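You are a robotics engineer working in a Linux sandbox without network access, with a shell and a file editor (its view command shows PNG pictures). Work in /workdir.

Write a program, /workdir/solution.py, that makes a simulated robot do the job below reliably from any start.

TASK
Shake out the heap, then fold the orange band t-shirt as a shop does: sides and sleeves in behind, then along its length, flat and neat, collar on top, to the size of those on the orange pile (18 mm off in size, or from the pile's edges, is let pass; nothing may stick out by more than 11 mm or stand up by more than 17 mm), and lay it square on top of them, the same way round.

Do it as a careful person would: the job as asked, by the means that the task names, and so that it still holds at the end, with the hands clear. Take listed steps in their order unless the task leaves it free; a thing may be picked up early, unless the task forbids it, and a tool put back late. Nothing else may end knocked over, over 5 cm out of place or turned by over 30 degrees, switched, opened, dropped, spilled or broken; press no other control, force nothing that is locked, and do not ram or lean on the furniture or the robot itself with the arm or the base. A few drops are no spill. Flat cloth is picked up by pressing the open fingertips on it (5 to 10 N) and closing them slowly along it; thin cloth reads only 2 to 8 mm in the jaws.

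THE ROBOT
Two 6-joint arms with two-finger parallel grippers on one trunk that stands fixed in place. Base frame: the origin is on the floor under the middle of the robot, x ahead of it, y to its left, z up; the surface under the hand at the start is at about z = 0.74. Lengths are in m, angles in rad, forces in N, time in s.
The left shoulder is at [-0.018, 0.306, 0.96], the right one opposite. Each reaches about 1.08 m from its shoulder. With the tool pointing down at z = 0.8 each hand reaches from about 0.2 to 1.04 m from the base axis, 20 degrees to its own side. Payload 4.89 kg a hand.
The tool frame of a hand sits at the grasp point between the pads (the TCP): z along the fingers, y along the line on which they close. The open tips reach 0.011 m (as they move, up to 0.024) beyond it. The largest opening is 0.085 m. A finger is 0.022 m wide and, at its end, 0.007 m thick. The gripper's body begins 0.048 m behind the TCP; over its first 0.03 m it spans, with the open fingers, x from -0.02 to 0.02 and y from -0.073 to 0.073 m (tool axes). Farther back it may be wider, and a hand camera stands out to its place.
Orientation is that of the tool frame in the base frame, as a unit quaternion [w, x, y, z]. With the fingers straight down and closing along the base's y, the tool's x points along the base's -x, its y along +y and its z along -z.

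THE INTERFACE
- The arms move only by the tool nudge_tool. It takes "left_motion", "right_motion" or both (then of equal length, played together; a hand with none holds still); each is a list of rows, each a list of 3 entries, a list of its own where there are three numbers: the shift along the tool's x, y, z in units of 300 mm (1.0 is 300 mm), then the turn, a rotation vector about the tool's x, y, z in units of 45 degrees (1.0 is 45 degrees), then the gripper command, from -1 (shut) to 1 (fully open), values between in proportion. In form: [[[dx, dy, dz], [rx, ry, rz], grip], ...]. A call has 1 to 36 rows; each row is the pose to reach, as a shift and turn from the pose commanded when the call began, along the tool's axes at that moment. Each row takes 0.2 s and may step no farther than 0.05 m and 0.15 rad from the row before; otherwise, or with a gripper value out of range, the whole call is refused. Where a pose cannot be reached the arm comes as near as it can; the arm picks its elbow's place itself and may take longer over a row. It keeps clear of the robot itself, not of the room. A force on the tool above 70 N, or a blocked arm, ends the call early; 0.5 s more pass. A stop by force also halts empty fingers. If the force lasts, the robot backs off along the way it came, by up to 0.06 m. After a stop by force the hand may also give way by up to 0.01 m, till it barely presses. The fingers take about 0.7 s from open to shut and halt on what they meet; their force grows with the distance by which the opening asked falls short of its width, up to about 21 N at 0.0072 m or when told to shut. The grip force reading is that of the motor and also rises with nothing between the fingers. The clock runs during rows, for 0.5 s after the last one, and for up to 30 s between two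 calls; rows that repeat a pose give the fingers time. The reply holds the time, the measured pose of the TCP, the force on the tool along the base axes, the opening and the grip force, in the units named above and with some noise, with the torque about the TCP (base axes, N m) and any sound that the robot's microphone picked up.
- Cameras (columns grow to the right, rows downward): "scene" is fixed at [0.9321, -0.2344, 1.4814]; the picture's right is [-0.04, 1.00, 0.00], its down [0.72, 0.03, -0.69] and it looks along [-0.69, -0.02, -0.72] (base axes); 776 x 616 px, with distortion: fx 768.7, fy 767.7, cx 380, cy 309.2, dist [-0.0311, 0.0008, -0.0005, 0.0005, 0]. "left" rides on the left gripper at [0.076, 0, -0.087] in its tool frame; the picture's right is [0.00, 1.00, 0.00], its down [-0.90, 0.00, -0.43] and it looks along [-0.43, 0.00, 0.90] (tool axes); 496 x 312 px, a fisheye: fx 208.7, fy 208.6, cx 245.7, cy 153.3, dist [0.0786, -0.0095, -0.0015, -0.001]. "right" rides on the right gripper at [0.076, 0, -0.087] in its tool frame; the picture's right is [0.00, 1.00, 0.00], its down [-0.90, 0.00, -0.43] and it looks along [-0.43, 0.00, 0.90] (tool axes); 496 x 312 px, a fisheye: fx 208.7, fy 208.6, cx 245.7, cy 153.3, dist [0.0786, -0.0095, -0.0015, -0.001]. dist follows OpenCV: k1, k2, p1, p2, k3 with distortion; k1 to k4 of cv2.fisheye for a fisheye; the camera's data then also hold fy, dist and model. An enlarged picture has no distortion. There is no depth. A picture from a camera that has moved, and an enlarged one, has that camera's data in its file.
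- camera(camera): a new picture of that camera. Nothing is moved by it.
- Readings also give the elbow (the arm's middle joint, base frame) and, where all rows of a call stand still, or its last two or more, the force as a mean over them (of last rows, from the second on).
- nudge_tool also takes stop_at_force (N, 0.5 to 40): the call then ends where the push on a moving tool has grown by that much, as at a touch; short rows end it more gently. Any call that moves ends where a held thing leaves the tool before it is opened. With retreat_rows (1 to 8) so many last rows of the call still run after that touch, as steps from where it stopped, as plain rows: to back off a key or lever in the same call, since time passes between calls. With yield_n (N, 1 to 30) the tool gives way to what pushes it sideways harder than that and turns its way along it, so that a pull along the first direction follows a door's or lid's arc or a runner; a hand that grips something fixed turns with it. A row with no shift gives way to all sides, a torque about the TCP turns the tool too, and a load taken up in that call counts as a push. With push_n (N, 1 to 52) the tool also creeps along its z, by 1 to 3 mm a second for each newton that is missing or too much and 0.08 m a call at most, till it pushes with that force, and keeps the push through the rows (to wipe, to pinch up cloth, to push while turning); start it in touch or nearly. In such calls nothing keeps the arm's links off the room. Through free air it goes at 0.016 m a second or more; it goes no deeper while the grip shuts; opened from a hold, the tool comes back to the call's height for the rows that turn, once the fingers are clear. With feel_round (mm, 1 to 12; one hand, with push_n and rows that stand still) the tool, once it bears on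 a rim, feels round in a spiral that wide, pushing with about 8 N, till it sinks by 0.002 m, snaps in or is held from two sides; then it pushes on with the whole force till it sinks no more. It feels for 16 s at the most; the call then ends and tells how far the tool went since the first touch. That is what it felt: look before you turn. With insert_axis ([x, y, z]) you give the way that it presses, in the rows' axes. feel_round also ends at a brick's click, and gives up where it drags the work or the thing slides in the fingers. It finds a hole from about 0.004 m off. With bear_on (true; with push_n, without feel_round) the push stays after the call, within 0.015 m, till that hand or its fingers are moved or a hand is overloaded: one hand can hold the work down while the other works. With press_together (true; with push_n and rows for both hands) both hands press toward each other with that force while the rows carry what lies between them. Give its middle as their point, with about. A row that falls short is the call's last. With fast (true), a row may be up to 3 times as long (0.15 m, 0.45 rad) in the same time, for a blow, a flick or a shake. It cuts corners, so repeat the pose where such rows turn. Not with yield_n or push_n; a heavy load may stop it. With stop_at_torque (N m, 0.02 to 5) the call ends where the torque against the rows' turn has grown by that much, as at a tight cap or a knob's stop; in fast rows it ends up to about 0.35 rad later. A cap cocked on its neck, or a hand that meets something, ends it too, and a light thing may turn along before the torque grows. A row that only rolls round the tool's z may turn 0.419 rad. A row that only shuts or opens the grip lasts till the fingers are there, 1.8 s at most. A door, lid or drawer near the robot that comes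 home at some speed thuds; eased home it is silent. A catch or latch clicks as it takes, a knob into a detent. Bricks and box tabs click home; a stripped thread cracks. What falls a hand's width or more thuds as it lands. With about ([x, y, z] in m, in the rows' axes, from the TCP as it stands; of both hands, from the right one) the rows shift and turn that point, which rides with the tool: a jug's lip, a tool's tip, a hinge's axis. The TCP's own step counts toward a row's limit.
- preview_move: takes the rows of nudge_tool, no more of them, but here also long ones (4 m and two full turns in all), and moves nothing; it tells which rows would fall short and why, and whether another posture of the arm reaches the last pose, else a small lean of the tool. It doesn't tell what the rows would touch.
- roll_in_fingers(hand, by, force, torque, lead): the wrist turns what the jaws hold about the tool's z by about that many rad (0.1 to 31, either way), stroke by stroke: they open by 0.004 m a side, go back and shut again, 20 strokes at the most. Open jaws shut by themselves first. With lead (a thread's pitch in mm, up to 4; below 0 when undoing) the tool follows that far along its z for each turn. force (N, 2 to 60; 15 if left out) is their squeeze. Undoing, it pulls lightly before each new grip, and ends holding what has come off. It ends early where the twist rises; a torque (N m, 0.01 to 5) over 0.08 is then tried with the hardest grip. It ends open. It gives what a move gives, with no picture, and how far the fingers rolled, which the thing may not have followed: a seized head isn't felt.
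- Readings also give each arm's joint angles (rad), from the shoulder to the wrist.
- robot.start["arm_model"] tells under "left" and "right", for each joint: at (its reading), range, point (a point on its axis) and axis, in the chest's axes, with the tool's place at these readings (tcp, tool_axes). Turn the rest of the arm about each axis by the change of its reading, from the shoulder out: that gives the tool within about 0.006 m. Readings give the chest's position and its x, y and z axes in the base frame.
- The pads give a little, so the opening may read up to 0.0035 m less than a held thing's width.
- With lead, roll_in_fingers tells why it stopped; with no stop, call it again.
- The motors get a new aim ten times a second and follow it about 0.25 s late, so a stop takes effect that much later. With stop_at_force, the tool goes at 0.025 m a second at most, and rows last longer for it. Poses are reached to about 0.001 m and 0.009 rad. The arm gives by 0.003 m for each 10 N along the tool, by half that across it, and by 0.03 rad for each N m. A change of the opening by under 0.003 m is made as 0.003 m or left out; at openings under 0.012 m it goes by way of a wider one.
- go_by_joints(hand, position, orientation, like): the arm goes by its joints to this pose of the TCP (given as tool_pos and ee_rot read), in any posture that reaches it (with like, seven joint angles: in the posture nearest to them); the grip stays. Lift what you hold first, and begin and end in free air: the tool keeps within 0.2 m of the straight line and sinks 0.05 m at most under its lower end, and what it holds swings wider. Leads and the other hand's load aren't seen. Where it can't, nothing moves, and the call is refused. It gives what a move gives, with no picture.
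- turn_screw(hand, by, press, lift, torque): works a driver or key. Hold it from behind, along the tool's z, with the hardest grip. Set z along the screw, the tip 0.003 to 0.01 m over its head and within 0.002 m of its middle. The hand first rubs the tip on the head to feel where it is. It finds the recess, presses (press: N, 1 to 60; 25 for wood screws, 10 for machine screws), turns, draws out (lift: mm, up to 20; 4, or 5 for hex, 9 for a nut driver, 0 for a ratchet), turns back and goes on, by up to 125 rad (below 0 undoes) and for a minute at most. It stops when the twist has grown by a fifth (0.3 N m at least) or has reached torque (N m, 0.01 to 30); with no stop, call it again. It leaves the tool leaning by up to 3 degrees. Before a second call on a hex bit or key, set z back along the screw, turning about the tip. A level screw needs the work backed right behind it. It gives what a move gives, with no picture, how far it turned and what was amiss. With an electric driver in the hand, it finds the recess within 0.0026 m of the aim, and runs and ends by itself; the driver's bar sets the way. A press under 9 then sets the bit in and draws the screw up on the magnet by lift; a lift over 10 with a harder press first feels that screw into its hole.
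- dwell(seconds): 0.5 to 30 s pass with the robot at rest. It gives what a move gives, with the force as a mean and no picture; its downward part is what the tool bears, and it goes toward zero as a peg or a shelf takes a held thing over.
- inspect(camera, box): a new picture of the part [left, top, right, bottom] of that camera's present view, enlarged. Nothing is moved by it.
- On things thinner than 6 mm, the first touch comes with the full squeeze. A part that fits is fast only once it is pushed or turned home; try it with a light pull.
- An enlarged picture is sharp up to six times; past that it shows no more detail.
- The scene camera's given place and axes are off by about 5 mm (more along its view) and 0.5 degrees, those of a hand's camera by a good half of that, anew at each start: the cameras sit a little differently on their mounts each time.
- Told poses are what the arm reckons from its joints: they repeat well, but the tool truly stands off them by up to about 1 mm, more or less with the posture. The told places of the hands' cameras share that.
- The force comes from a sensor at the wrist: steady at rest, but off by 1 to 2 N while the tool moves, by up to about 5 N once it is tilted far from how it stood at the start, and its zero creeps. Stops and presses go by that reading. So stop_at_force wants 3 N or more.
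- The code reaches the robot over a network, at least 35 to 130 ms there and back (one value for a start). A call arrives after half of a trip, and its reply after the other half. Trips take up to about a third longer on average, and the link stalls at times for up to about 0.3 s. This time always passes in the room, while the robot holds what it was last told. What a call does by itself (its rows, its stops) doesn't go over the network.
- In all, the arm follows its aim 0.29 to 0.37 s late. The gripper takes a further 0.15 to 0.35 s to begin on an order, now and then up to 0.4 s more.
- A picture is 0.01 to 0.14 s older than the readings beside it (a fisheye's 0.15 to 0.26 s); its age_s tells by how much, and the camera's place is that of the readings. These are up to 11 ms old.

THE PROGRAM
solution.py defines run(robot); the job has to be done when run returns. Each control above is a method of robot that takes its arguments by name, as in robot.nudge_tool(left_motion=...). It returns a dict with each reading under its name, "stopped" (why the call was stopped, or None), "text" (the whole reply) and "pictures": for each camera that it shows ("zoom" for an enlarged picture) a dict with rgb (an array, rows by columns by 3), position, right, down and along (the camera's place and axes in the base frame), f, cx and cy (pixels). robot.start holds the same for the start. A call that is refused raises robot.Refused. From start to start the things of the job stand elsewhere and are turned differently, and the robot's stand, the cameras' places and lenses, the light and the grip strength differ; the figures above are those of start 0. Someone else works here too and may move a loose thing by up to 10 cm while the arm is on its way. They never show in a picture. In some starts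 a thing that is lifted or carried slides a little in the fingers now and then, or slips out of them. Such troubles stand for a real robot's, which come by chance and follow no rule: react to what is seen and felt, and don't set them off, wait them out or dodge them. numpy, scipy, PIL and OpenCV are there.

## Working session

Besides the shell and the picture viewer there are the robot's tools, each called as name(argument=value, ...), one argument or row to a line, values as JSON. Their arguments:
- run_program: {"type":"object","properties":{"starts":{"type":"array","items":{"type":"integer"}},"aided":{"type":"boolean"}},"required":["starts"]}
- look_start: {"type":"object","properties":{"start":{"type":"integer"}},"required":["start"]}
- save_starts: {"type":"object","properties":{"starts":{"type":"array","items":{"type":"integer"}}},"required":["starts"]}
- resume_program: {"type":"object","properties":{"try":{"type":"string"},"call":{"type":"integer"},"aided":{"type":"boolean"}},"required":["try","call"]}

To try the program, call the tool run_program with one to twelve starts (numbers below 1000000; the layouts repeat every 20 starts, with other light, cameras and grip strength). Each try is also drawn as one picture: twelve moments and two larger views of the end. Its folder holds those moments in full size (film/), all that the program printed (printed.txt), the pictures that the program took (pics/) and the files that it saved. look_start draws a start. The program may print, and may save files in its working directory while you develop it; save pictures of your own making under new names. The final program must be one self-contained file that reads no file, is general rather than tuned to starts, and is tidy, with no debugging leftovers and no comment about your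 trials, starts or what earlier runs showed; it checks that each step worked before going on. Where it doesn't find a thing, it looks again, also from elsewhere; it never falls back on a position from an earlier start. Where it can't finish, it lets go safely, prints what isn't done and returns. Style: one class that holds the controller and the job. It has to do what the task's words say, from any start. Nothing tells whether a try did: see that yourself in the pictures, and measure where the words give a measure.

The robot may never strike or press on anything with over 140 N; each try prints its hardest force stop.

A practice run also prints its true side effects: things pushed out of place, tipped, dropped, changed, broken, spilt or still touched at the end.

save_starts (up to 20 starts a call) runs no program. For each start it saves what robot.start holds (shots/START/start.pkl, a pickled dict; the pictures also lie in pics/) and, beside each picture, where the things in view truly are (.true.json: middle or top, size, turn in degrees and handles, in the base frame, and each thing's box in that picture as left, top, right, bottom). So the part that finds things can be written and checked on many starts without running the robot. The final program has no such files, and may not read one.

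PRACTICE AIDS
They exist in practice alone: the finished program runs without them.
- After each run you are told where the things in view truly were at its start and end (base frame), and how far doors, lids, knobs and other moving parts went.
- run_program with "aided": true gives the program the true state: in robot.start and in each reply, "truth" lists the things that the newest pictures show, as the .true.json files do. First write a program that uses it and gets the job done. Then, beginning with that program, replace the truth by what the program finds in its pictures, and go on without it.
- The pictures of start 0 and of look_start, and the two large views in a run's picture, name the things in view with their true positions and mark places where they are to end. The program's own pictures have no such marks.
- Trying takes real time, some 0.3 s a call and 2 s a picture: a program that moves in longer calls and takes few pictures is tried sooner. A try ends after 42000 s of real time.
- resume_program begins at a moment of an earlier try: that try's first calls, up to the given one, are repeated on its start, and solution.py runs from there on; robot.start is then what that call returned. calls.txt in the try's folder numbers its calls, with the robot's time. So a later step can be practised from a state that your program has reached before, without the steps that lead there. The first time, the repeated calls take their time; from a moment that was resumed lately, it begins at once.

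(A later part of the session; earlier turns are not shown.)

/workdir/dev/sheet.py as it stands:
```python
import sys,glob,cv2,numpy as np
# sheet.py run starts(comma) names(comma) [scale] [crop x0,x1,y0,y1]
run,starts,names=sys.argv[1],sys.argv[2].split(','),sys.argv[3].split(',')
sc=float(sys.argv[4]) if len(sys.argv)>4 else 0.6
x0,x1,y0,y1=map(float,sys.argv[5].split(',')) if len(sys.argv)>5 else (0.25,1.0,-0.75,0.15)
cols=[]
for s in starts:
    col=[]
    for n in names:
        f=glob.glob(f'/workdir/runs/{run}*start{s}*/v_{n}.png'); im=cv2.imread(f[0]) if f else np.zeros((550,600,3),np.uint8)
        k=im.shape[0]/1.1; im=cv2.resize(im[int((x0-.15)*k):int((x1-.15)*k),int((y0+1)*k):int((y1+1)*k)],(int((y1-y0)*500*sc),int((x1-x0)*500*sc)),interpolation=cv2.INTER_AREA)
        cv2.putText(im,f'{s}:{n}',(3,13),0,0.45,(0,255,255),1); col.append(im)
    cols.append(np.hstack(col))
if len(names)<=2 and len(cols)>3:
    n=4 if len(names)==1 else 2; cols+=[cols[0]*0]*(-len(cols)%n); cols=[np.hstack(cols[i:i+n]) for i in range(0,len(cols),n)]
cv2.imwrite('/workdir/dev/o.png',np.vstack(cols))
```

run_program(
  starts=[200,201,202,203,204,205,206,207,208,209,210,211],
  aided=true,
)

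```text
start 200: the program crashed; ended at 66 s after 35 calls; force stops 0; side effects: ps red was pushed out of place; picture: runs/005_start200/film.png
truly, at the start (base frame, m): orange band t-shirt middle [0.519, -0.33, 0.775], its own corners (two of the hem, then the upper outer ends) [[0.438, -0.325, 0.742], [0.514, -0.307, 0.741], [0.536, -0.428, 0.741], [0.458, -0.257, 0.743]], the middle of its top edge [0.61, -0.382, 0.741], 17% lying open; folded orange t-shirt middle [0.42, -0.708, 0.771], turned -90.0 degrees; folded orange t-shirt middle [0.429, -0.705, 0.75], turned -93.0 degrees; red patch lead middle [0.45, 0.046, 0.743]; red patch plug middle [0.317, 0.031, 0.747], turned -100.0 degrees; red patch plug middle [0.317, 0.059, 0.747], turned -134.0 degrees; yellow patch plug middle [0.657, -0.781, 0.747], turned -101.0 degrees; blue patch lead middle [0.451, -0.865, 0.743]; yellow patch plug middle [0.657, -0.809, 0.747], turned -167.0 degrees; blue patch plug middle [0.317, -0.851, 0.747], turned -116.0 degrees
truly, at the end (base frame, m): orange band t-shirt middle [0.599, -0.181, 0.745], its own corners (two of the hem, then the upper outer ends) [[0.352, -0.355, 0.751], [0.349, -0.022, 0.745], [0.686, 0.04, 0.741], [0.733, -0.357, 0.767]], the middle of its top edge [0.816, -0.178, 0.742], 92% lying open; red patch lead middle [0.438, -0.33, 0.745]; red patch plug middle [0.416, -0.466, 0.747], turned 30.0 degrees; red patch plug middle [0.595, -0.397, 0.748], turned -169.0 degrees; folded orange t-shirt middle [0.429, -0.705, 0.75], turned -93.0 degrees; folded orange t-shirt middle [0.42, -0.708, 0.771], turned -90.0 degrees
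Traceback (most recent call last):
  File "solution.py", line 360, in run
    Exp(robot).run()
    ~~~~~~~~~~~~~~^^
  File "solution.py", line 355, in run
    if not s.unfold(): return
           ~~~~~~~~^^
  File "solution.py", line 266, in unfold
    else: s.survey(str(it), pre=pre)
          ~~~~~~~~^^^^^^^^^^^^^^^^^^
  File "solution.py", line 168, in survey
    s.im, s.m = im, s.blobs(m)[0]; s.name = name
                    ~~~~~~~~~~^^^
IndexError: list index out of range

start 201: the program crashed; ended at 135 s after 94 calls; force stops 0; side effects: ps red b was pushed out of place; ps red was pushed out of place; picture: runs/005_start201/film.png
truly, at the start (base frame, m): orange band t-shirt middle [0.502, -0.35, 0.775], its own corners (two of the hem, then the upper outer ends) [[0.582, -0.354, 0.742], [0.506, -0.373, 0.741], [0.485, -0.252, 0.741], [0.562, -0.423, 0.743]], the middle of its top edge [0.41, -0.297, 0.741], 17% lying open; folded orange t-shirt middle [0.45, -0.665, 0.771], turned -83.0 degrees; folded orange t-shirt middle [0.462, -0.655, 0.75], turned -86.0 degrees; red patch lead middle [0.45, 0.046, 0.743]; yellow patch plug middle [0.657, -0.781, 0.747], turned -101.0 degrees; yellow patch plug middle [0.657, -0.809, 0.747], turned -167.0 degrees; red patch plug middle [0.317, 0.031, 0.747], turned -100.0 degrees; blue patch lead middle [0.451, -0.865, 0.743]; red patch plug middle [0.317, 0.059, 0.747], turned -134.0 degrees; green patch plug middle [0.657, -0.846, 0.747], turned -127.0 degrees; blue patch plug middle [0.317, -0.851, 0.747], turned -116.0 degrees; green patch plug middle [0.657, -0.874, 0.747], turned -100.0 degrees
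truly, at the end (base frame, m): orange band t-shirt middle [0.683, -0.176, 0.751], its own corners (two of the hem, then the upper outer ends) [[0.834, -0.235, 0.744], [0.564, -0.272, 0.752], [0.711, 0.078, 0.754], [0.716, -0.142, 0.755]], the middle of its top edge [0.811, -0.179, 0.742], 43% lying open; red patch lead middle [0.819, -0.106, 0.755]; red patch plug middle [0.774, 0.002, 0.747], turned 8.0 degrees; red patch plug middle [0.688, -0.069, 0.75], turned 75.0 degrees
Traceback (most recent call last):
  File "solution.py", line 360, in run
    Exp(robot).run()
    ~~~~~~~~~~~~~~^^
  File "solution.py", line 357, in run
    s.side(-1, 'R'); s.side(1, 'Lf'); s.length(); s.transfer()
                                                  ~~~~~~~~~~^^
  File "solution.py", line 338, in transfer
    s.play(rows, 'close'); s.peek([h]); r = s.L(at[h])[1] - near - s.slack
    ~~~~~~^^^^^^^^^^^^^^^
  File "solution.py", line 82, in play
    rep = s.note(s.r.nudge_tool(**{h + '_motion': s.rows(h, p[i:i + 36]) for h, p in paths.items()}, **kw), f'{tag}({min(36, n - i)})')
                 ~~~~~~~~~~~~~~^^^^^^^^^^^^^^^^^^^^^^^^^^^^^^^^^^^^^^^^^^^^^^^^^^^^^^^^^^^^^^^^^^^^^^^^^^^
Refused: row 1 steps farther than a row can; nothing moved

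start 202: the program ran to its end; ended at 113 s after 64 calls; force stops 0; side effects: kid tee is still touched; picture: runs/005_start202/film.png
truly, at the start (base frame, m): orange band t-shirt middle [0.519, -0.33, 0.775], its own corners (two of the hem, then the upper outer ends) [[0.438, -0.325, 0.742], [0.514, -0.307, 0.741], [0.536, -0.428, 0.741], [0.458, -0.257, 0.743]], the middle of its top edge [0.61, -0.382, 0.741], 17% lying open; folded orange t-shirt middle [0.438, -0.624, 0.771], turned -90.0 degrees; folded orange t-shirt middle [0.447, -0.621, 0.75], turned -93.0 degrees; red patch lead middle [0.45, 0.046, 0.743]; blue patch lead middle [0.451, -0.865, 0.743]; yellow patch plug middle [0.657, -0.781, 0.747], turned -101.0 degrees; blue patch plug middle [0.317, -0.851, 0.747], turned -116.0 degrees; yellow patch plug middle [0.657, -0.809, 0.747], turned -167.0 degrees; red patch plug middle [0.317, 0.031, 0.747], turned -100.0 degrees; red patch plug middle [0.317, 0.059, 0.747], turned -134.0 degrees; blue patch plug middle [0.317, -0.879, 0.747], turned -100.0 degrees; green patch plug middle [0.657, -0.846, 0.747], turned -127.0 degrees; green patch plug middle [0.657, -0.874, 0.747], turned -100.0 degrees
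truly, at the end (base frame, m): orange band t-shirt middle [0.61, -0.226, 0.747], its own corners (two of the hem, then the upper outer ends) [[0.789, -0.442, 0.763], [0.526, -0.461, 0.759], [0.335, -0.181, 0.741], [0.787, -0.018, 0.757]], the middle of its top edge [0.549, -0.046, 0.742], 86% lying open; red patch lead middle [0.45, 0.046, 0.743]; yellow patch lead middle [0.791, -0.794, 0.743]; yellow patch plug middle [0.657, -0.781, 0.747], turned -101.0 degrees; folded orange t-shirt middle [0.447, -0.621, 0.75], turned -93.0 degrees; yellow patch plug middle [0.657, -0.809, 0.747], turned -167.0 degrees; folded orange t-shirt middle [0.438, -0.624, 0.771], turned -90.0 degrees; green patch lead middle [0.791, -0.86, 0.743]; green patch plug middle [0.657, -0.846, 0.747], turned -127.0 degrees

start 203: the program crashed; ended at 60 s after 34 calls; force stops 0; side effects: none; picture: runs/005_start203/film.png
truly, at the start (base frame, m): orange band t-shirt middle [0.519, -0.33, 0.775], its own corners (two of the hem, then the upper outer ends) [[0.438, -0.325, 0.742], [0.514, -0.307, 0.741], [0.536, -0.428, 0.741], [0.458, -0.257, 0.743]], the middle of its top edge [0.61, -0.382, 0.741], 17% lying open; folded orange t-shirt middle [0.45, -0.651, 0.771], turned -73.0 degrees; folded orange t-shirt middle [0.46, -0.638, 0.75], turned -75.0 degrees; red patch lead middle [0.45, 0.046, 0.743]; blue patch plug middle [0.317, -0.851, 0.747], turned -116.0 degrees; red patch plug middle [0.317, 0.031, 0.747], turned -100.0 degrees; blue patch lead middle [0.451, -0.865, 0.743]; red patch plug middle [0.317, 0.059, 0.747], turned -134.0 degrees; blue patch plug middle [0.317, -0.879, 0.747], turned -100.0 degrees; yellow patch plug middle [0.657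, -0.781, 0.747], turned -101.0 degrees; yellow patch plug middle [0.657, -0.809, 0.747], turned -167.0 degrees; green patch plug middle [0.657, -0.846, 0.747], turned -127.0 degrees
truly, at the end (base frame, m): orange band t-shirt middle [0.618, -0.176, 0.745], its own corners (two of the hem, then the upper outer ends) [[0.384, -0.341, 0.754], [0.352, -0.051, 0.761], [0.737, 0.014, 0.764], [0.784, -0.323, 0.758]], the middle of its top edge [0.836, -0.153, 0.745], 90% lying open; red patch plug middle [0.352, 0.021, 0.747], turned -69.0 degrees; red patch plug middle [0.332, 0.065, 0.747], turned -76.0 degrees; red patch lead middle [0.467, 0.083, 0.732]; folded orange t-shirt middle [0.46, -0.638, 0.75], turned -75.0 degrees; folded orange t-shirt middle [0.45, -0.651, 0.771], turned -73.0 degrees
Traceback (most recent call last):
  File "solution.py", line 360, in run
    Exp(robot).run()
    ~~~~~~~~~~~~~~^^
  File "solution.py", line 355, in run
    if not s.unfold(): return
           ~~~~~~~~^^
  File "solution.py", line 266, in unfold
    else: s.survey(str(it), pre=pre)
          ~~~~~~~~^^^^^^^^^^^^^^^^^^
  File "solution.py", line 168, in survey
    s.im, s.m = im, s.blobs(m)[0]; s.name = name
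                    ~~~~~~~~~~^^^
IndexError: list index out of range

start 204: the program ran to its end; ended at 103 s after 58 calls; force stops 0; side effects: kid tee is still touched; picture: runs/005_start204/film.png
truly, at the start (base frame, m): orange band t-shirt middle [0.502, -0.35, 0.775], its own corners (two of the hem, then the upper outer ends) [[0.582, -0.354, 0.742], [0.506, -0.373, 0.741], [0.485, -0.252, 0.741], [0.562, -0.423, 0.743]], the middle of its top edge [0.41, -0.297, 0.741], 17% lying open; folded orange t-shirt middle [0.48, -0.649, 0.771], turned -79.0 degrees; red patch lead middle [0.45, 0.046, 0.743]; folded orange t-shirt middle [0.491, -0.637, 0.75], turned -81.0 degrees; red patch plug middle [0.317, 0.031, 0.747], turned -100.0 degrees; red patch plug middle [0.317, 0.059, 0.747], turned -134.0 degrees
truly, at the end (base frame, m): orange band t-shirt middle [0.603, -0.187, 0.747], its own corners (two of the hem, then the upper outer ends) [[0.373, -0.358, 0.762], [0.371, -0.021, 0.757], [0.702, -0.039, 0.746], [0.752, -0.332, 0.758]], the middle of its top edge [0.814, -0.178, 0.742], 85% lying open; red patch plug middle [0.31, 0.032, 0.747], turned 134.0 degrees; red patch plug middle [0.313, 0.059, 0.747], turned -95.0 degrees; red patch lead middle [0.445, 0.044, 0.743]; folded orange t-shirt middle [0.491, -0.637, 0.75], turned -81.0 degrees; folded orange t-shirt middle [0.48, -0.649, 0.771], turned -79.0 degrees

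start 205: the program crashed; ended at 121 s after 80 calls; force stops 0; side effects: kid tee is still touched; picture: runs/005_start205/film.png
truly, at the start (base frame, m): orange band t-shirt middle [0.502, -0.35, 0.775], its own corners (two of the hem, then the upper outer ends) [[0.582, -0.354, 0.742], [0.506, -0.373, 0.741], [0.485, -0.252, 0.741], [0.562, -0.423, 0.743]], the middle of its top edge [0.41, -0.297, 0.741], 17% lying open; folded orange t-shirt middle [0.482, -0.614, 0.771], turned -102.0 degrees; folded orange t-shirt middle [0.492, -0.617, 0.75], turned -104.0 degrees; red patch lead middle [0.45, 0.046, 0.743]; red patch plug middle [0.317, 0.031, 0.747], turned -100.0 degrees; red patch plug middle [0.317, 0.059, 0.747], turned -134.0 degrees
truly, at the end (base frame, m): orange band t-shirt middle [0.699, -0.204, 0.752], its own corners (two of the hem, then the upper outer ends) [[0.826, -0.242, 0.748], [0.819, -0.137, 0.774], [0.713, -0.238, 0.762], [0.703, -0.267, 0.754]], the middle of its top edge [0.816, -0.211, 0.742], 28% lying open; red patch lead middle [0.45, 0.046, 0.743]
Traceback (most recent call last):
  File "solution.py", line 360, in run
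    Exp(robot).run()
    ~~~~~~~~~~~~~~^^
  File "solution.py", line 357, in run
    s.side(-1, 'R'); s.side(1, 'Lf'); s.length(); s.transfer()
                                                  ~~~~~~~~~~^^
  File "solution.py", line 338, in transfer
    s.play(rows, 'close'); s.peek([h]); r = s.L(at[h])[1] - near - s.slack
    ~~~~~~^^^^^^^^^^^^^^^
  File "solution.py", line 82, in play
    rep = s.note(s.r.nudge_tool(**{h + '_motion': s.rows(h, p[i:i + 36]) for h, p in paths.items()}, **kw), f'{tag}({min(36, n - i)})')
                 ~~~~~~~~~~~~~~^^^^^^^^^^^^^^^^^^^^^^^^^^^^^^^^^^^^^^^^^^^^^^^^^^^^^^^^^^^^^^^^^^^^^^^^^^^
Refused: row 1 steps farther than a row can; nothing moved

start 206: the program ran to its end; ended at 103 s after 59 calls; force stops 0; side effects: ps red is still touched; kid tee is still touched; picture: runs/005_start206/film.png
truly, at the start (base frame, m): orange band t-shirt middle [0.502, -0.35, 0.775], its own corners (two of the hem, then the upper outer ends) [[0.582, -0.354, 0.742], [0.506, -0.373, 0.741], [0.485, -0.252, 0.741], [0.562, -0.423, 0.743]], the middle of its top edge [0.41, -0.297, 0.741], 17% lying open; folded orange t-shirt middle [0.476, -0.624, 0.771], turned -110.0 degrees; folded orange t-shirt middle [0.486, -0.622, 0.75], turned -112.0 degrees; red patch lead middle [0.45, 0.046, 0.743]; red patch plug middle [0.317, 0.031, 0.747], turned -100.0 degrees; red patch plug middle [0.317, 0.059, 0.747], turned -134.0 degrees; blue patch plug middle [0.317, -0.851, 0.747], turned -116.0 degrees; blue patch lead middle [0.451, -0.865, 0.743]; yellow patch plug middle [0.657, -0.781, 0.747], turned -101.0 degrees
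truly, at the end (base frame, m): orange band t-shirt middle [0.591, -0.188, 0.746], its own corners (two of the hem, then the upper outer ends) [[0.371, -0.377, 0.775], [0.368, -0.016, 0.759], [0.699, -0.03, 0.748], [0.741, -0.402, 0.743]], the middle of its top edge [0.8, -0.179, 0.742], 86% lying open; red patch lead middle [0.43, -0.022, 0.751]; red patch plug middle [0.451, 0.113, 0.718], turned -131.0 degrees; red patch plug middle [0.6, -0.029, 0.75], turned 92.0 degrees; folded orange t-shirt middle [0.476, -0.624, 0.771], turned -110.0 degrees; folded orange t-shirt middle [0.486, -0.622, 0.75], turned -112.0 degrees

start 207: the program crashed; ended at 115 s after 73 calls; force stops 0; side effects: none; picture: runs/005_start207/film.png
truly, at the start (base frame, m): orange band t-shirt middle [0.502, -0.35, 0.775], its own corners (two of the hem, then the upper outer ends) [[0.582, -0.354, 0.742], [0.506, -0.373, 0.741], [0.485, -0.252, 0.741], [0.562, -0.423, 0.743]], the middle of its top edge [0.41, -0.297, 0.741], 17% lying open; folded orange t-shirt middle [0.44, -0.639, 0.771], turned -86.0 degrees; folded orange t-shirt middle [0.451, -0.631, 0.75], turned -88.0 degrees; red patch plug middle [0.317, 0.031, 0.747], turned -100.0 degrees; red patch plug middle [0.317, 0.059, 0.747], turned -134.0 degrees; red patch lead middle [0.45, 0.046, 0.743]
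truly, at the end (base frame, m): orange band t-shirt middle [0.595, -0.095, 0.747], its own corners (two of the hem, then the upper outer ends) [[0.316, -0.164, 0.761], [0.456, 0.097, 0.72], [0.73, 0.103, 0.739], [0.691, -0.123, 0.758]], the middle of its top edge [0.798, -0.17, 0.742], 72% lying open; red patch lead middle [0.473, 0.032, 0.743]; red patch plug middle [0.339, 0.058, 0.747], turned 104.0 degrees; red patch plug middle [0.34, 0.014, 0.747], turned -114.0 degrees
Traceback (most recent call last):
  File "solution.py", line 360, in run
    Exp(robot).run()
    ~~~~~~~~~~~~~~^^
  File "solution.py", line 357, in run
    s.side(-1, 'R'); s.side(1, 'Lf'); s.length(); s.transfer()
                     ~~~~~~^^^^^^^^^
  File "solution.py", line 309, in side
    band = loc[(np.abs(loc[:, 1] - 0.022) < 0.008) & (loc[:, 0] > 0)]; hem = s.W(sg * band[:, 0].max(), 0.018)
                                                                                      ~~~~~~~~~~~~~~^^
ValueError: zero-size array to reduction operation maximum which has no identity

start 208: the program ran to its end; ended at 104 s after 53 calls; force stops 0; side effects: ps red was pushed out of place; kid tee is still touched; picture: runs/005_start208/film.png
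truly, at the start (base frame, m): orange band t-shirt middle [0.502, -0.35, 0.775], its own corners (two of the hem, then the upper outer ends) [[0.582, -0.354, 0.742], [0.506, -0.373, 0.741], [0.485, -0.252, 0.741], [0.562, -0.423, 0.743]], the middle of its top edge [0.41, -0.297, 0.741], 17% lying open; folded orange t-shirt middle [0.446, -0.633, 0.771], turned -106.0 degrees; folded orange t-shirt middle [0.456, -0.634, 0.75], turned -108.0 degrees; red patch lead middle [0.45, 0.046, 0.743]; red patch plug middle [0.317, 0.031, 0.747], turned -100.0 degrees; red patch plug middle [0.317, 0.059, 0.747], turned -134.0 degrees; yellow patch plug middle [0.657, -0.781, 0.747], turned -101.0 degrees; yellow patch plug middle [0.657, -0.809, 0.747], turned -167.0 degrees; blue patch lead middle [0.451, -0.865, 0.743]; green patch plug middle [0.657, -0.846, 0.747], turned -127.0 degrees; green patch plug middle [0.657, -0.874, 0.747], turned -100.0 degrees; blue patch plug middle [0.317, -0.851, 0.747], turned -116.0 degrees
truly, at the end (base frame, m): orange band t-shirt middle [0.608, -0.24, 0.746], its own corners (two of the hem, then the upper outer ends) [[0.491, 0.026, 0.742], [0.786, -0.022, 0.772], [0.803, -0.421, 0.757], [0.344, -0.274, 0.748]], the middle of its top edge [0.555, -0.443, 0.743], 91% lying open; red patch plug middle [0.524, -0.361, 0.747], turned -178.0 degrees; red patch lead middle [0.505, -0.404, 0.744]; red patch plug middle [0.55, -0.226, 0.747], turned -18.0 degrees; yellow patch lead middle [0.791, -0.794, 0.743]; yellow patch plug middle [0.657, -0.781, 0.747], turned -101.0 degrees; folded orange t-shirt middle [0.456, -0.634, 0.75], turned -108.0 degrees; folded orange t-shirt middle [0.446, -0.633, 0.771], turned -106.0 degrees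; yellow patch plug middle [0.657, -0.809, 0.747], turned -167.0 degrees; green patch lead middle [0.791, -0.86, 0.743]; green patch plug middle [0.657, -0.846, 0.747], turned -127.0 degrees

start 209: the program ran to its end; ended at 141 s after 102 calls; force stops 0; side effects: none; picture: runs/005_start209/film.png
truly, at the start (base frame, m): orange band t-shirt middle [0.502, -0.35, 0.775], its own corners (two of the hem, then the upper outer ends) [[0.582, -0.354, 0.742], [0.506, -0.373, 0.741], [0.485, -0.252, 0.741], [0.562, -0.423, 0.743]], the middle of its top edge [0.41, -0.297, 0.741], 17% lying open; folded orange t-shirt middle [0.429, -0.683, 0.771], turned -96.0 degrees; red patch lead middle [0.45, 0.046, 0.743]; folded orange t-shirt middle [0.438, -0.685, 0.75], turned -98.0 degrees; red patch plug middle [0.317, 0.031, 0.747], turned -100.0 degrees; red patch plug middle [0.317, 0.059, 0.747], turned -134.0 degrees
truly, at the end (base frame, m): orange band t-shirt middle [0.405, -0.577, 0.777], its own corners (two of the hem, then the upper outer ends) [[0.407, -0.726, 0.783], [0.347, -0.716, 0.815], [0.438, -0.478, 0.765], [0.484, -0.542, 0.758]], the middle of its top edge [0.491, -0.432, 0.742], 31% lying open; folded orange t-shirt middle [0.429, -0.683, 0.771], turned -96.0 degrees; folded orange t-shirt middle [0.438, -0.685, 0.75], turned -98.0 degrees; red patch lead middle [0.45, 0.046, 0.743]; red patch plug middle [0.317, 0.059, 0.747], turned -136.0 degrees; red patch plug middle [0.317, 0.031, 0.747], turned -102.0 degrees; yellow patch plug middle [0.657, -0.781, 0.747], turned -101.0 degrees; yellow patch plug middle [0.657, -0.809, 0.747], turned -167.0 degrees; blue patch lead middle [0.451, -0.865, 0.743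]; green patch plug middle [0.657, -0.846, 0.747], turned -127.0 degrees; blue patch plug middle [0.317, -0.851, 0.747], turned -116.0 degrees; green patch plug middle [0.657, -0.874, 0.747], turned -100.0 degrees
solution.py:178: RuntimeWarning: Mean of empty slice.
  e = s.rim[np.argmin(np.linalg.norm(s.rim - q, axis=1))]; out = unit(e - near.mean(0))
  ret = um.true_divide(

start 210: the program ran to its end; ended at 155 s after 112 calls; force stops 0; side effects: ps red was pushed out of place; picture: runs/005_start210/film.png
truly, at the start (base frame, m): orange band t-shirt middle [0.501, -0.35, 0.775], its own corners (two of the hem, then the upper outer ends) [[0.582, -0.354, 0.742], [0.506, -0.373, 0.741], [0.484, -0.252, 0.741], [0.562, -0.423, 0.743]], the middle of its top edge [0.41, -0.297, 0.741], 17% lying open; folded orange t-shirt middle [0.463, -0.645, 0.771], turned -95.0 degrees; folded orange t-shirt middle [0.472, -0.647, 0.75], turned -98.0 degrees; red patch lead middle [0.45, 0.045, 0.743]; blue patch lead middle [0.45, -0.865, 0.743]; blue patch plug middle [0.317, -0.851, 0.747], turned -116.0 degrees; yellow patch plug middle [0.657, -0.781, 0.747], turned -101.0 degrees; blue patch plug middle [0.317, -0.879, 0.747], turned -100.0 degrees; red patch plug middle [0.317, 0.031, 0.747], turned -100.0 degrees; yellow patch plug middle [0.657, -0.809, 0.747], turned -167.0 degrees; red patch plug middle [0.317, 0.059, 0.747], turned -134.0 degrees; green patch plug middle [0.657, -0.846, 0.747], turned -127.0 degrees; green patch plug middle [0.657, -0.874, 0.747], turned -100.0 degrees
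truly, at the end (base frame, m): orange band t-shirt middle [0.439, -0.608, 0.789], its own corners (two of the hem, then the upper outer ends) [[0.341, -0.466, 0.755], [0.457, -0.464, 0.757], [0.535, -0.65, 0.782], [0.349, -0.615, 0.813]], the middle of its top edge [0.57, -0.656, 0.799], 30% lying open; red patch lead middle [0.681, -0.436, 0.743]; folded orange t-shirt middle [0.463, -0.645, 0.771], turned -95.0 degrees; folded orange t-shirt middle [0.472, -0.647, 0.75], turned -98.0 degrees; red patch plug middle [0.628, -0.236, 0.747], turned -165.0 degrees; red patch plug middle [0.847, -0.533, 0.747], turned -91.0 degrees; yellow patch plug middle [0.657, -0.781, 0.747], turned -101.0 degrees; yellow patch plug middle [0.657, -0.809, 0.747], turned -167.0 degrees; green patch plug middle [0.657, -0.846, 0.747], turned -127.0 degrees; blue patch lead middle [0.45, -0.865, 0.743]

start 211: the program ran to its end; ended at 150 s after 97 calls; force stops 0; side effects: none; picture: runs/005_start211/film.png
truly, at the start (base frame, m): orange band t-shirt middle [0.518, -0.33, 0.775], its own corners (two of the hem, then the upper outer ends) [[0.438, -0.326, 0.742], [0.514, -0.307, 0.741], [0.536, -0.428, 0.741], [0.458, -0.257, 0.743]], the middle of its top edge [0.61, -0.383, 0.741], 17% lying open; red patch lead middle [0.45, 0.045, 0.743]; folded orange t-shirt middle [0.449, -0.678, 0.771], turned -90.0 degrees; folded orange t-shirt middle [0.458, -0.675, 0.75], turned -93.0 degrees; red patch plug middle [0.317, 0.031, 0.747], turned -100.0 degrees; red patch plug middle [0.317, 0.059, 0.747], turned -134.0 degrees; blue patch lead middle [0.45, -0.865, 0.743]; blue patch plug middle [0.317, -0.851, 0.747], turned -116.0 degrees; blue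 patch plug middle [0.317, -0.879, 0.747], turned -100.0 degrees; yellow patch plug middle [0.657, -0.781, 0.747], turned -101.0 degrees; yellow patch plug middle [0.657, -0.809, 0.747], turned -167.0 degrees
truly, at the end (base frame, m): orange band t-shirt middle [0.413, -0.635, 0.788], its own corners (two of the hem, then the upper outer ends) [[0.376, -0.47, 0.749], [0.46, -0.484, 0.756], [0.391, -0.768, 0.786], [0.334, -0.609, 0.814]], the middle of its top edge [0.589, -0.669, 0.777], 37% lying open; folded orange t-shirt middle [0.449, -0.678, 0.771], turned -90.0 degrees; folded orange t-shirt middle [0.458, -0.675, 0.75], turned -93.0 degrees; red patch lead middle [0.45, 0.045, 0.743]; red patch plug middle [0.317, 0.059, 0.747], turned -134.0 degrees; red patch plug middle [0.317, 0.031, 0.747], turned -100.0 degrees; yellow patch plug middle [0.657, -0.781, 0.747], turned -101.0 degrees; yellow patch plug middle [0.657, -0.809, 0.747], turned -167.0 degrees; green patch plug middle [0.657, -0.846, 0.747], turned -127.0 degrees; blue patch lead middle [0.45, -0.865, 0.743]; green patch plug middle [0.657, -0.874, 0.747], turned -100.0 degrees; yellow patch lead middle [0.791, -0.795, 0.743]; blue patch plug middle [0.317, -0.851, 0.747], turned -116.0 degrees
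```

```bash
cd /workdir/dev; for k in 200 201 202 203 204 205 206 207 208 209 210 211; do echo -n "$k: "; grep -E "==|exposed|dist|STOP|lay|fit" ../runs/005_start$k/log.txt | sed -E 's/^ +//; s/#[0-9]+ \[[0-9]+s\] t=[0-9.]+ ([a-z0-9]+)\([0-9]+\) (STOP)?.*/\1\2/; s/area //; s/exposed //; s/, //g' | tr '\n' ' '; echo; tail -1 ../runs/005_start$k/log.txt | cut -c1-60; done; python3 sheet.py 005 200,201,202,203,204,205 1,2,3,4,5,6,7 0.5
```

```text
200: == 0 0.0308 [0011] lay == 1 0.062 [1011] stretchSTOP dist 0.457 0.521 lay2 == 2 0.1256 [1111] stretchSTOP dist 0.321 0.356 lay2 == 3 0.1122 [1111] lift2STOP stretchSTOP dist 0.288 0.32 lay2 
    T {"own_corners": [[0.352,-0.355,0.751],[0.349,-0.022,0.
201: == 0 0.0312 [0011] == 1 0.0334 [1010] dist 0.16 0.361 lay2 == 2 0.0928 [1011] stretchSTOP dist 0.383 0.535 lay2 == 3 0.1432 [1011] stretchSTOP dist 0.317 0.387 lay2 == 4 0.1575 [1101] stretchSTOP dist 0.303 0.337 lay2 == 5 0.0136 == F 0.1787 fit [ 0.359 -0.19 ] 1.0 [0.0059 0.0122 0.0181] == R 0.1365 sideSTOP == Lf 0.1369 == L 0.0749 
    ! ['right hand out of reach, approached as far as the ar
202: == 0 0.0306 [0010] == 1 0.0258 [0011] == 2 0.0354 [0110] lay == 3 0.0691 [1111] stretchSTOP dist 0.181 0.238 lay2 == 4 0.0796 [1111] stretchSTOP dist 0.227 0.256 lay2 == 5 0.0387 [0001] lay == 6 0.0834 [0001] lay == 7 0.0797 [1101] stretchSTOP dist 0.269 0.411 lay2 
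#64 [3800s] t=113.4 lay2(16)  l [0.79,-0.025,0.779] F[-0.2,-
203: == 0 0.0302 [1010] lay == 1 0.0604 [0011] stretchSTOP dist 0.453 0.506 lay2 == 2 0.1134 [1111] stretchSTOP dist 0.288 0.334 lay2 == 3 0.1129 [1111] lay2 
    T {"own_corners": [[0.384,-0.341,0.754],[0.352,-0.051,0.
204: == 0 0.03 [0011] == 1 0.035 [0010] lay == 2 0.0445 [0010] lay == 3 0.0703 [1011] stretchSTOP dist 0.179 0.246 lay2 == 4 0.0784 [0110] stretchSTOP dist 0.303 0.394 lay2 == 5 0.1305 [1110] stretchSTOP dist 0.298 0.332 lay2 == 6 0.0984 [1111] stretchSTOP dist 0.291 0.33 lay2 
    ! ["right hand out of reach, approached as far as the ar
205: == 0 0.0312 [0010] lay == 1 0.0605 [0010] lay == 2 0.0661 [1011] dist 0.247 0.448 lay2 == 3 0.1277 [1111] lay2 == 4 0.0167 == F 0.1768 fit [ 0.377 -0.2  ] -1.0 [0.0041 0.0149 0.0528] == R 0.1341 == Lf 0.1021 == L 0.04 
    ! ['right hand out of reach, approached as far as the ar
206: == 0 0.0301 [0010] == 1 0.0327 [0010] lay == 2 0.0737 [1011] stretchSTOP dist 0.349 0.444 lay2 == 3 0.1056 [1111] stretchSTOP dist 0.28 0.318 lay2 == 4 0.0607 [0110] stretchSTOP dist 0.22 0.289 lay2 == 5 0.1623 [1011] stretchSTOP dist 0.314 0.409 lay2 == 6 0.1582 [1101] stretchSTOP dist 0.306 0.336 lay2 
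    ! ["right hand out of reach, approached as far as the ar
207: == 0 0.0305 [0010] == 1 0.0431 [1110] lay2 == 2 0.083 [1011] stretchSTOP dist 0.411 0.534 lay2 == 3 0.1346 [1111] stretchSTOP dist 0.304 0.339 lay2 == 4 0.0946 [1011] dist 0.171 0.37 lay2 == 5 0.1566 [1101] stretchSTOP dist 0.288 0.322 lay2 == 6 0.013 == F 0.1603 fit [ 0.359 -0.06 ] -14.4 [0.0072 0.0275 0.0406] == R 0.118 
    edge [0.11, 0.115, 0.113, 0.109, 0.108]
208: == 0 0.0303 [0010] == 1 0.0428 [0110] lay == 2 0.0669 [1010] stretchSTOP dist 0.469 0.554 lay2 == 3 0.1113 [1010] == 4 0.0351 [1111] stretchSTOP dist 0.203 0.345 lay2 == 5 0.0762 [1100] stretchSTOP dist 0.306 0.351 lay2 == 6 0.0631 [0110] stretchSTOP dist 0.273 0.413 lay2 
#53 [4013s] t=103.7 lay2(16)  l [0.791,-0.027,0.782] F[-0.2,
209: == 0 0.0302 [0010] == 1 0.0542 [1000] lay == 2 0.0683 [1010] stretchSTOP dist 0.492 0.577 lay2 == 3 0.1044 [1011] stretchSTOP dist 0.414 0.517 lay2 == 4 0.1282 [1111] stretchSTOP dist 0.304 0.338 lay2 == 5 0.1003 == F 0.1692 fit [ 0.358 -0.208] 1.9 [0.0047 0.0381 0.0638] == R 0.1313 == Lf 0.0985 == L 0.0496 == p 0.0606 
    T {"own_corners": [[0.407,-0.726,0.783],[0.347,-0.716,0.
210: == 0 0.0305 [0010] == 1 0.049 [1010] dist 0.237 0.436 lay2 == 2 0.1277 [0001] lay == 3 0.0674 [1101] stretchSTOP dist 0.206 0.24 lay2 == 4 0.0486 [0001] lay == 5 0.0669 [1101] stretchSTOP dist 0.244 0.347 lay2 == 6 0.0374 == F 0.1731 fit [ 0.359 -0.202] 2.4 [0.0033 0.0136 0.0483] == R 0.1382 == Lf 0.1032 == L 0.0588 == p 0.06 
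    T {"own_corners": [[0.341,-0.466,0.755],[0.457,-0.464,0.
211: == 0 0.0305 [1010] lay == 1 0.0716 [0011] stretchSTOP dist 0.459 0.505 lay2 == 2 0.1263 [1111] stretchSTOP dist 0.316 0.355 lay2 == 3 0.1068 [1111] stretchSTOP dist 0.304 0.344 lay2 == 4 0.0084 == F 0.1774 fit [ 0.36  -0.189] -2.0 [0.0045 0.0142 0.0479] == R 0.1407 == Lf 0.106 == L 0.0732 == p 0.0637 
    T {"own_corners": [[0.376,-0.47,0.749],[0.46,-0.484,0.75
```

View /workdir/dev/o.png

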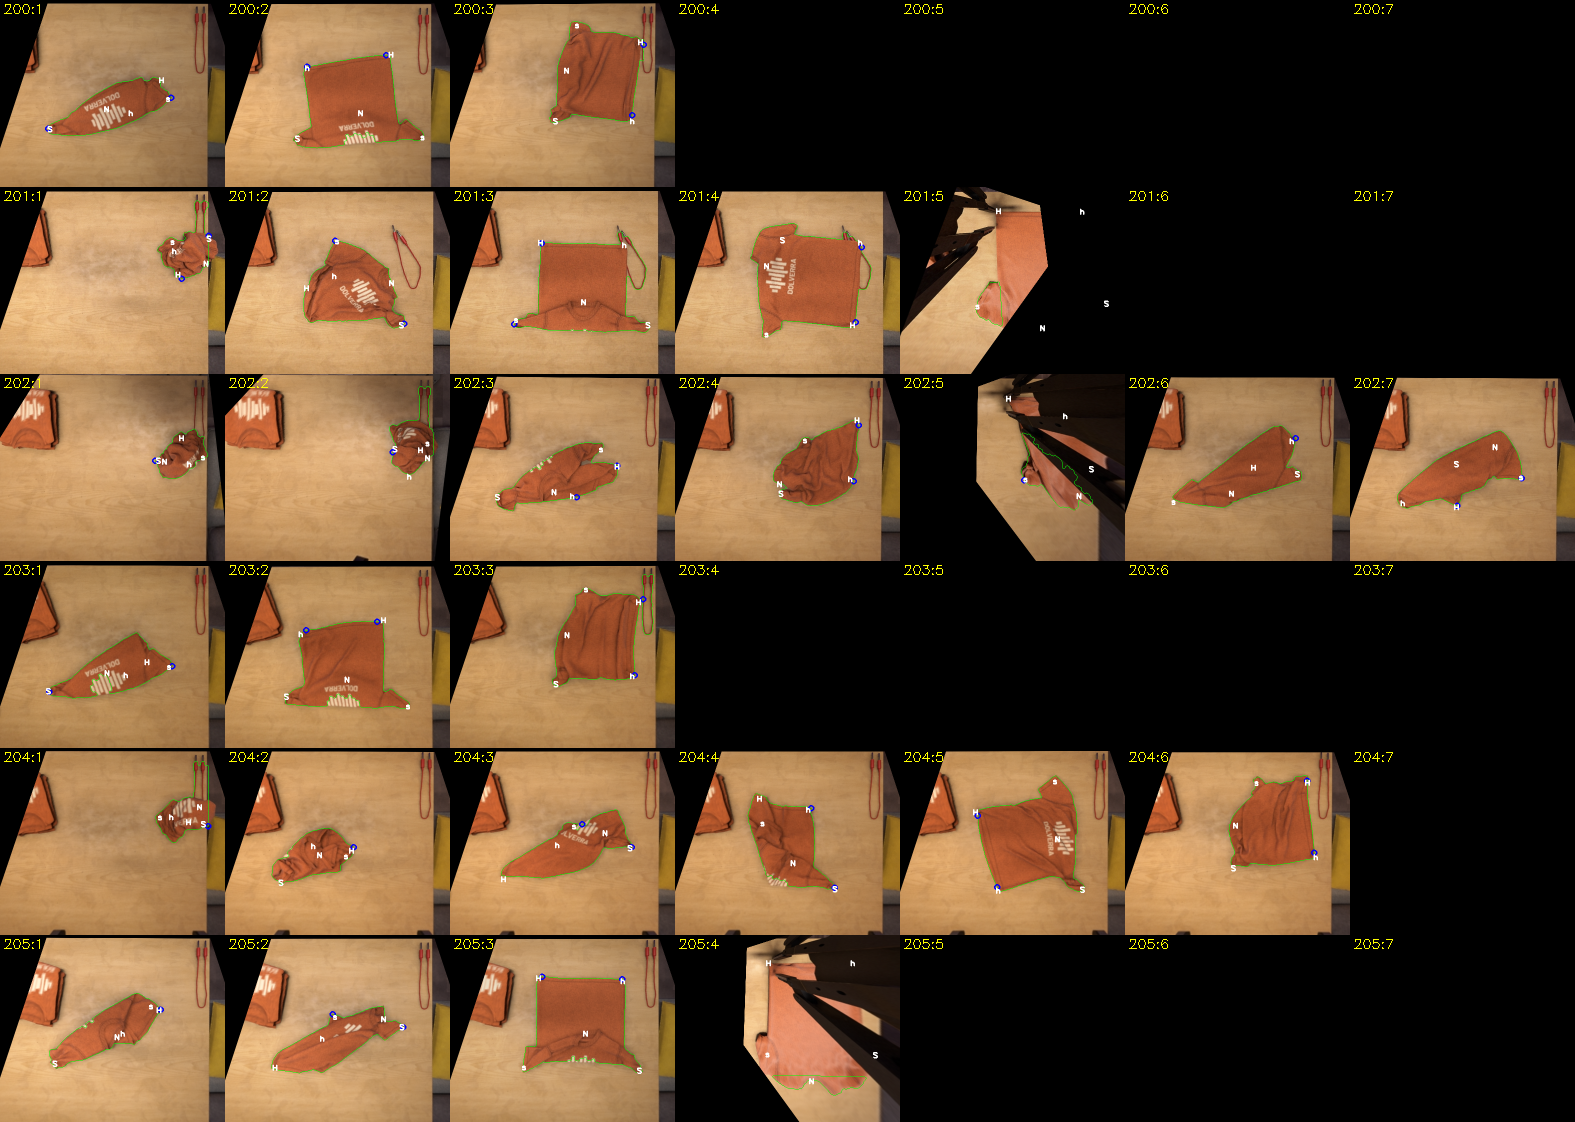

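```bash
cd /workdir/dev; python3 sheet.py 005 206,207,208,209,210,211 1,2,3,4,5,6,7 0.5; cp o.png o1.png; python3 sheet.py 005 201,205,207,209,210,211 F,R,Lf,L,p 0.7 0.25,0.95,-0.85,0.15
```

```text
(no output)
```

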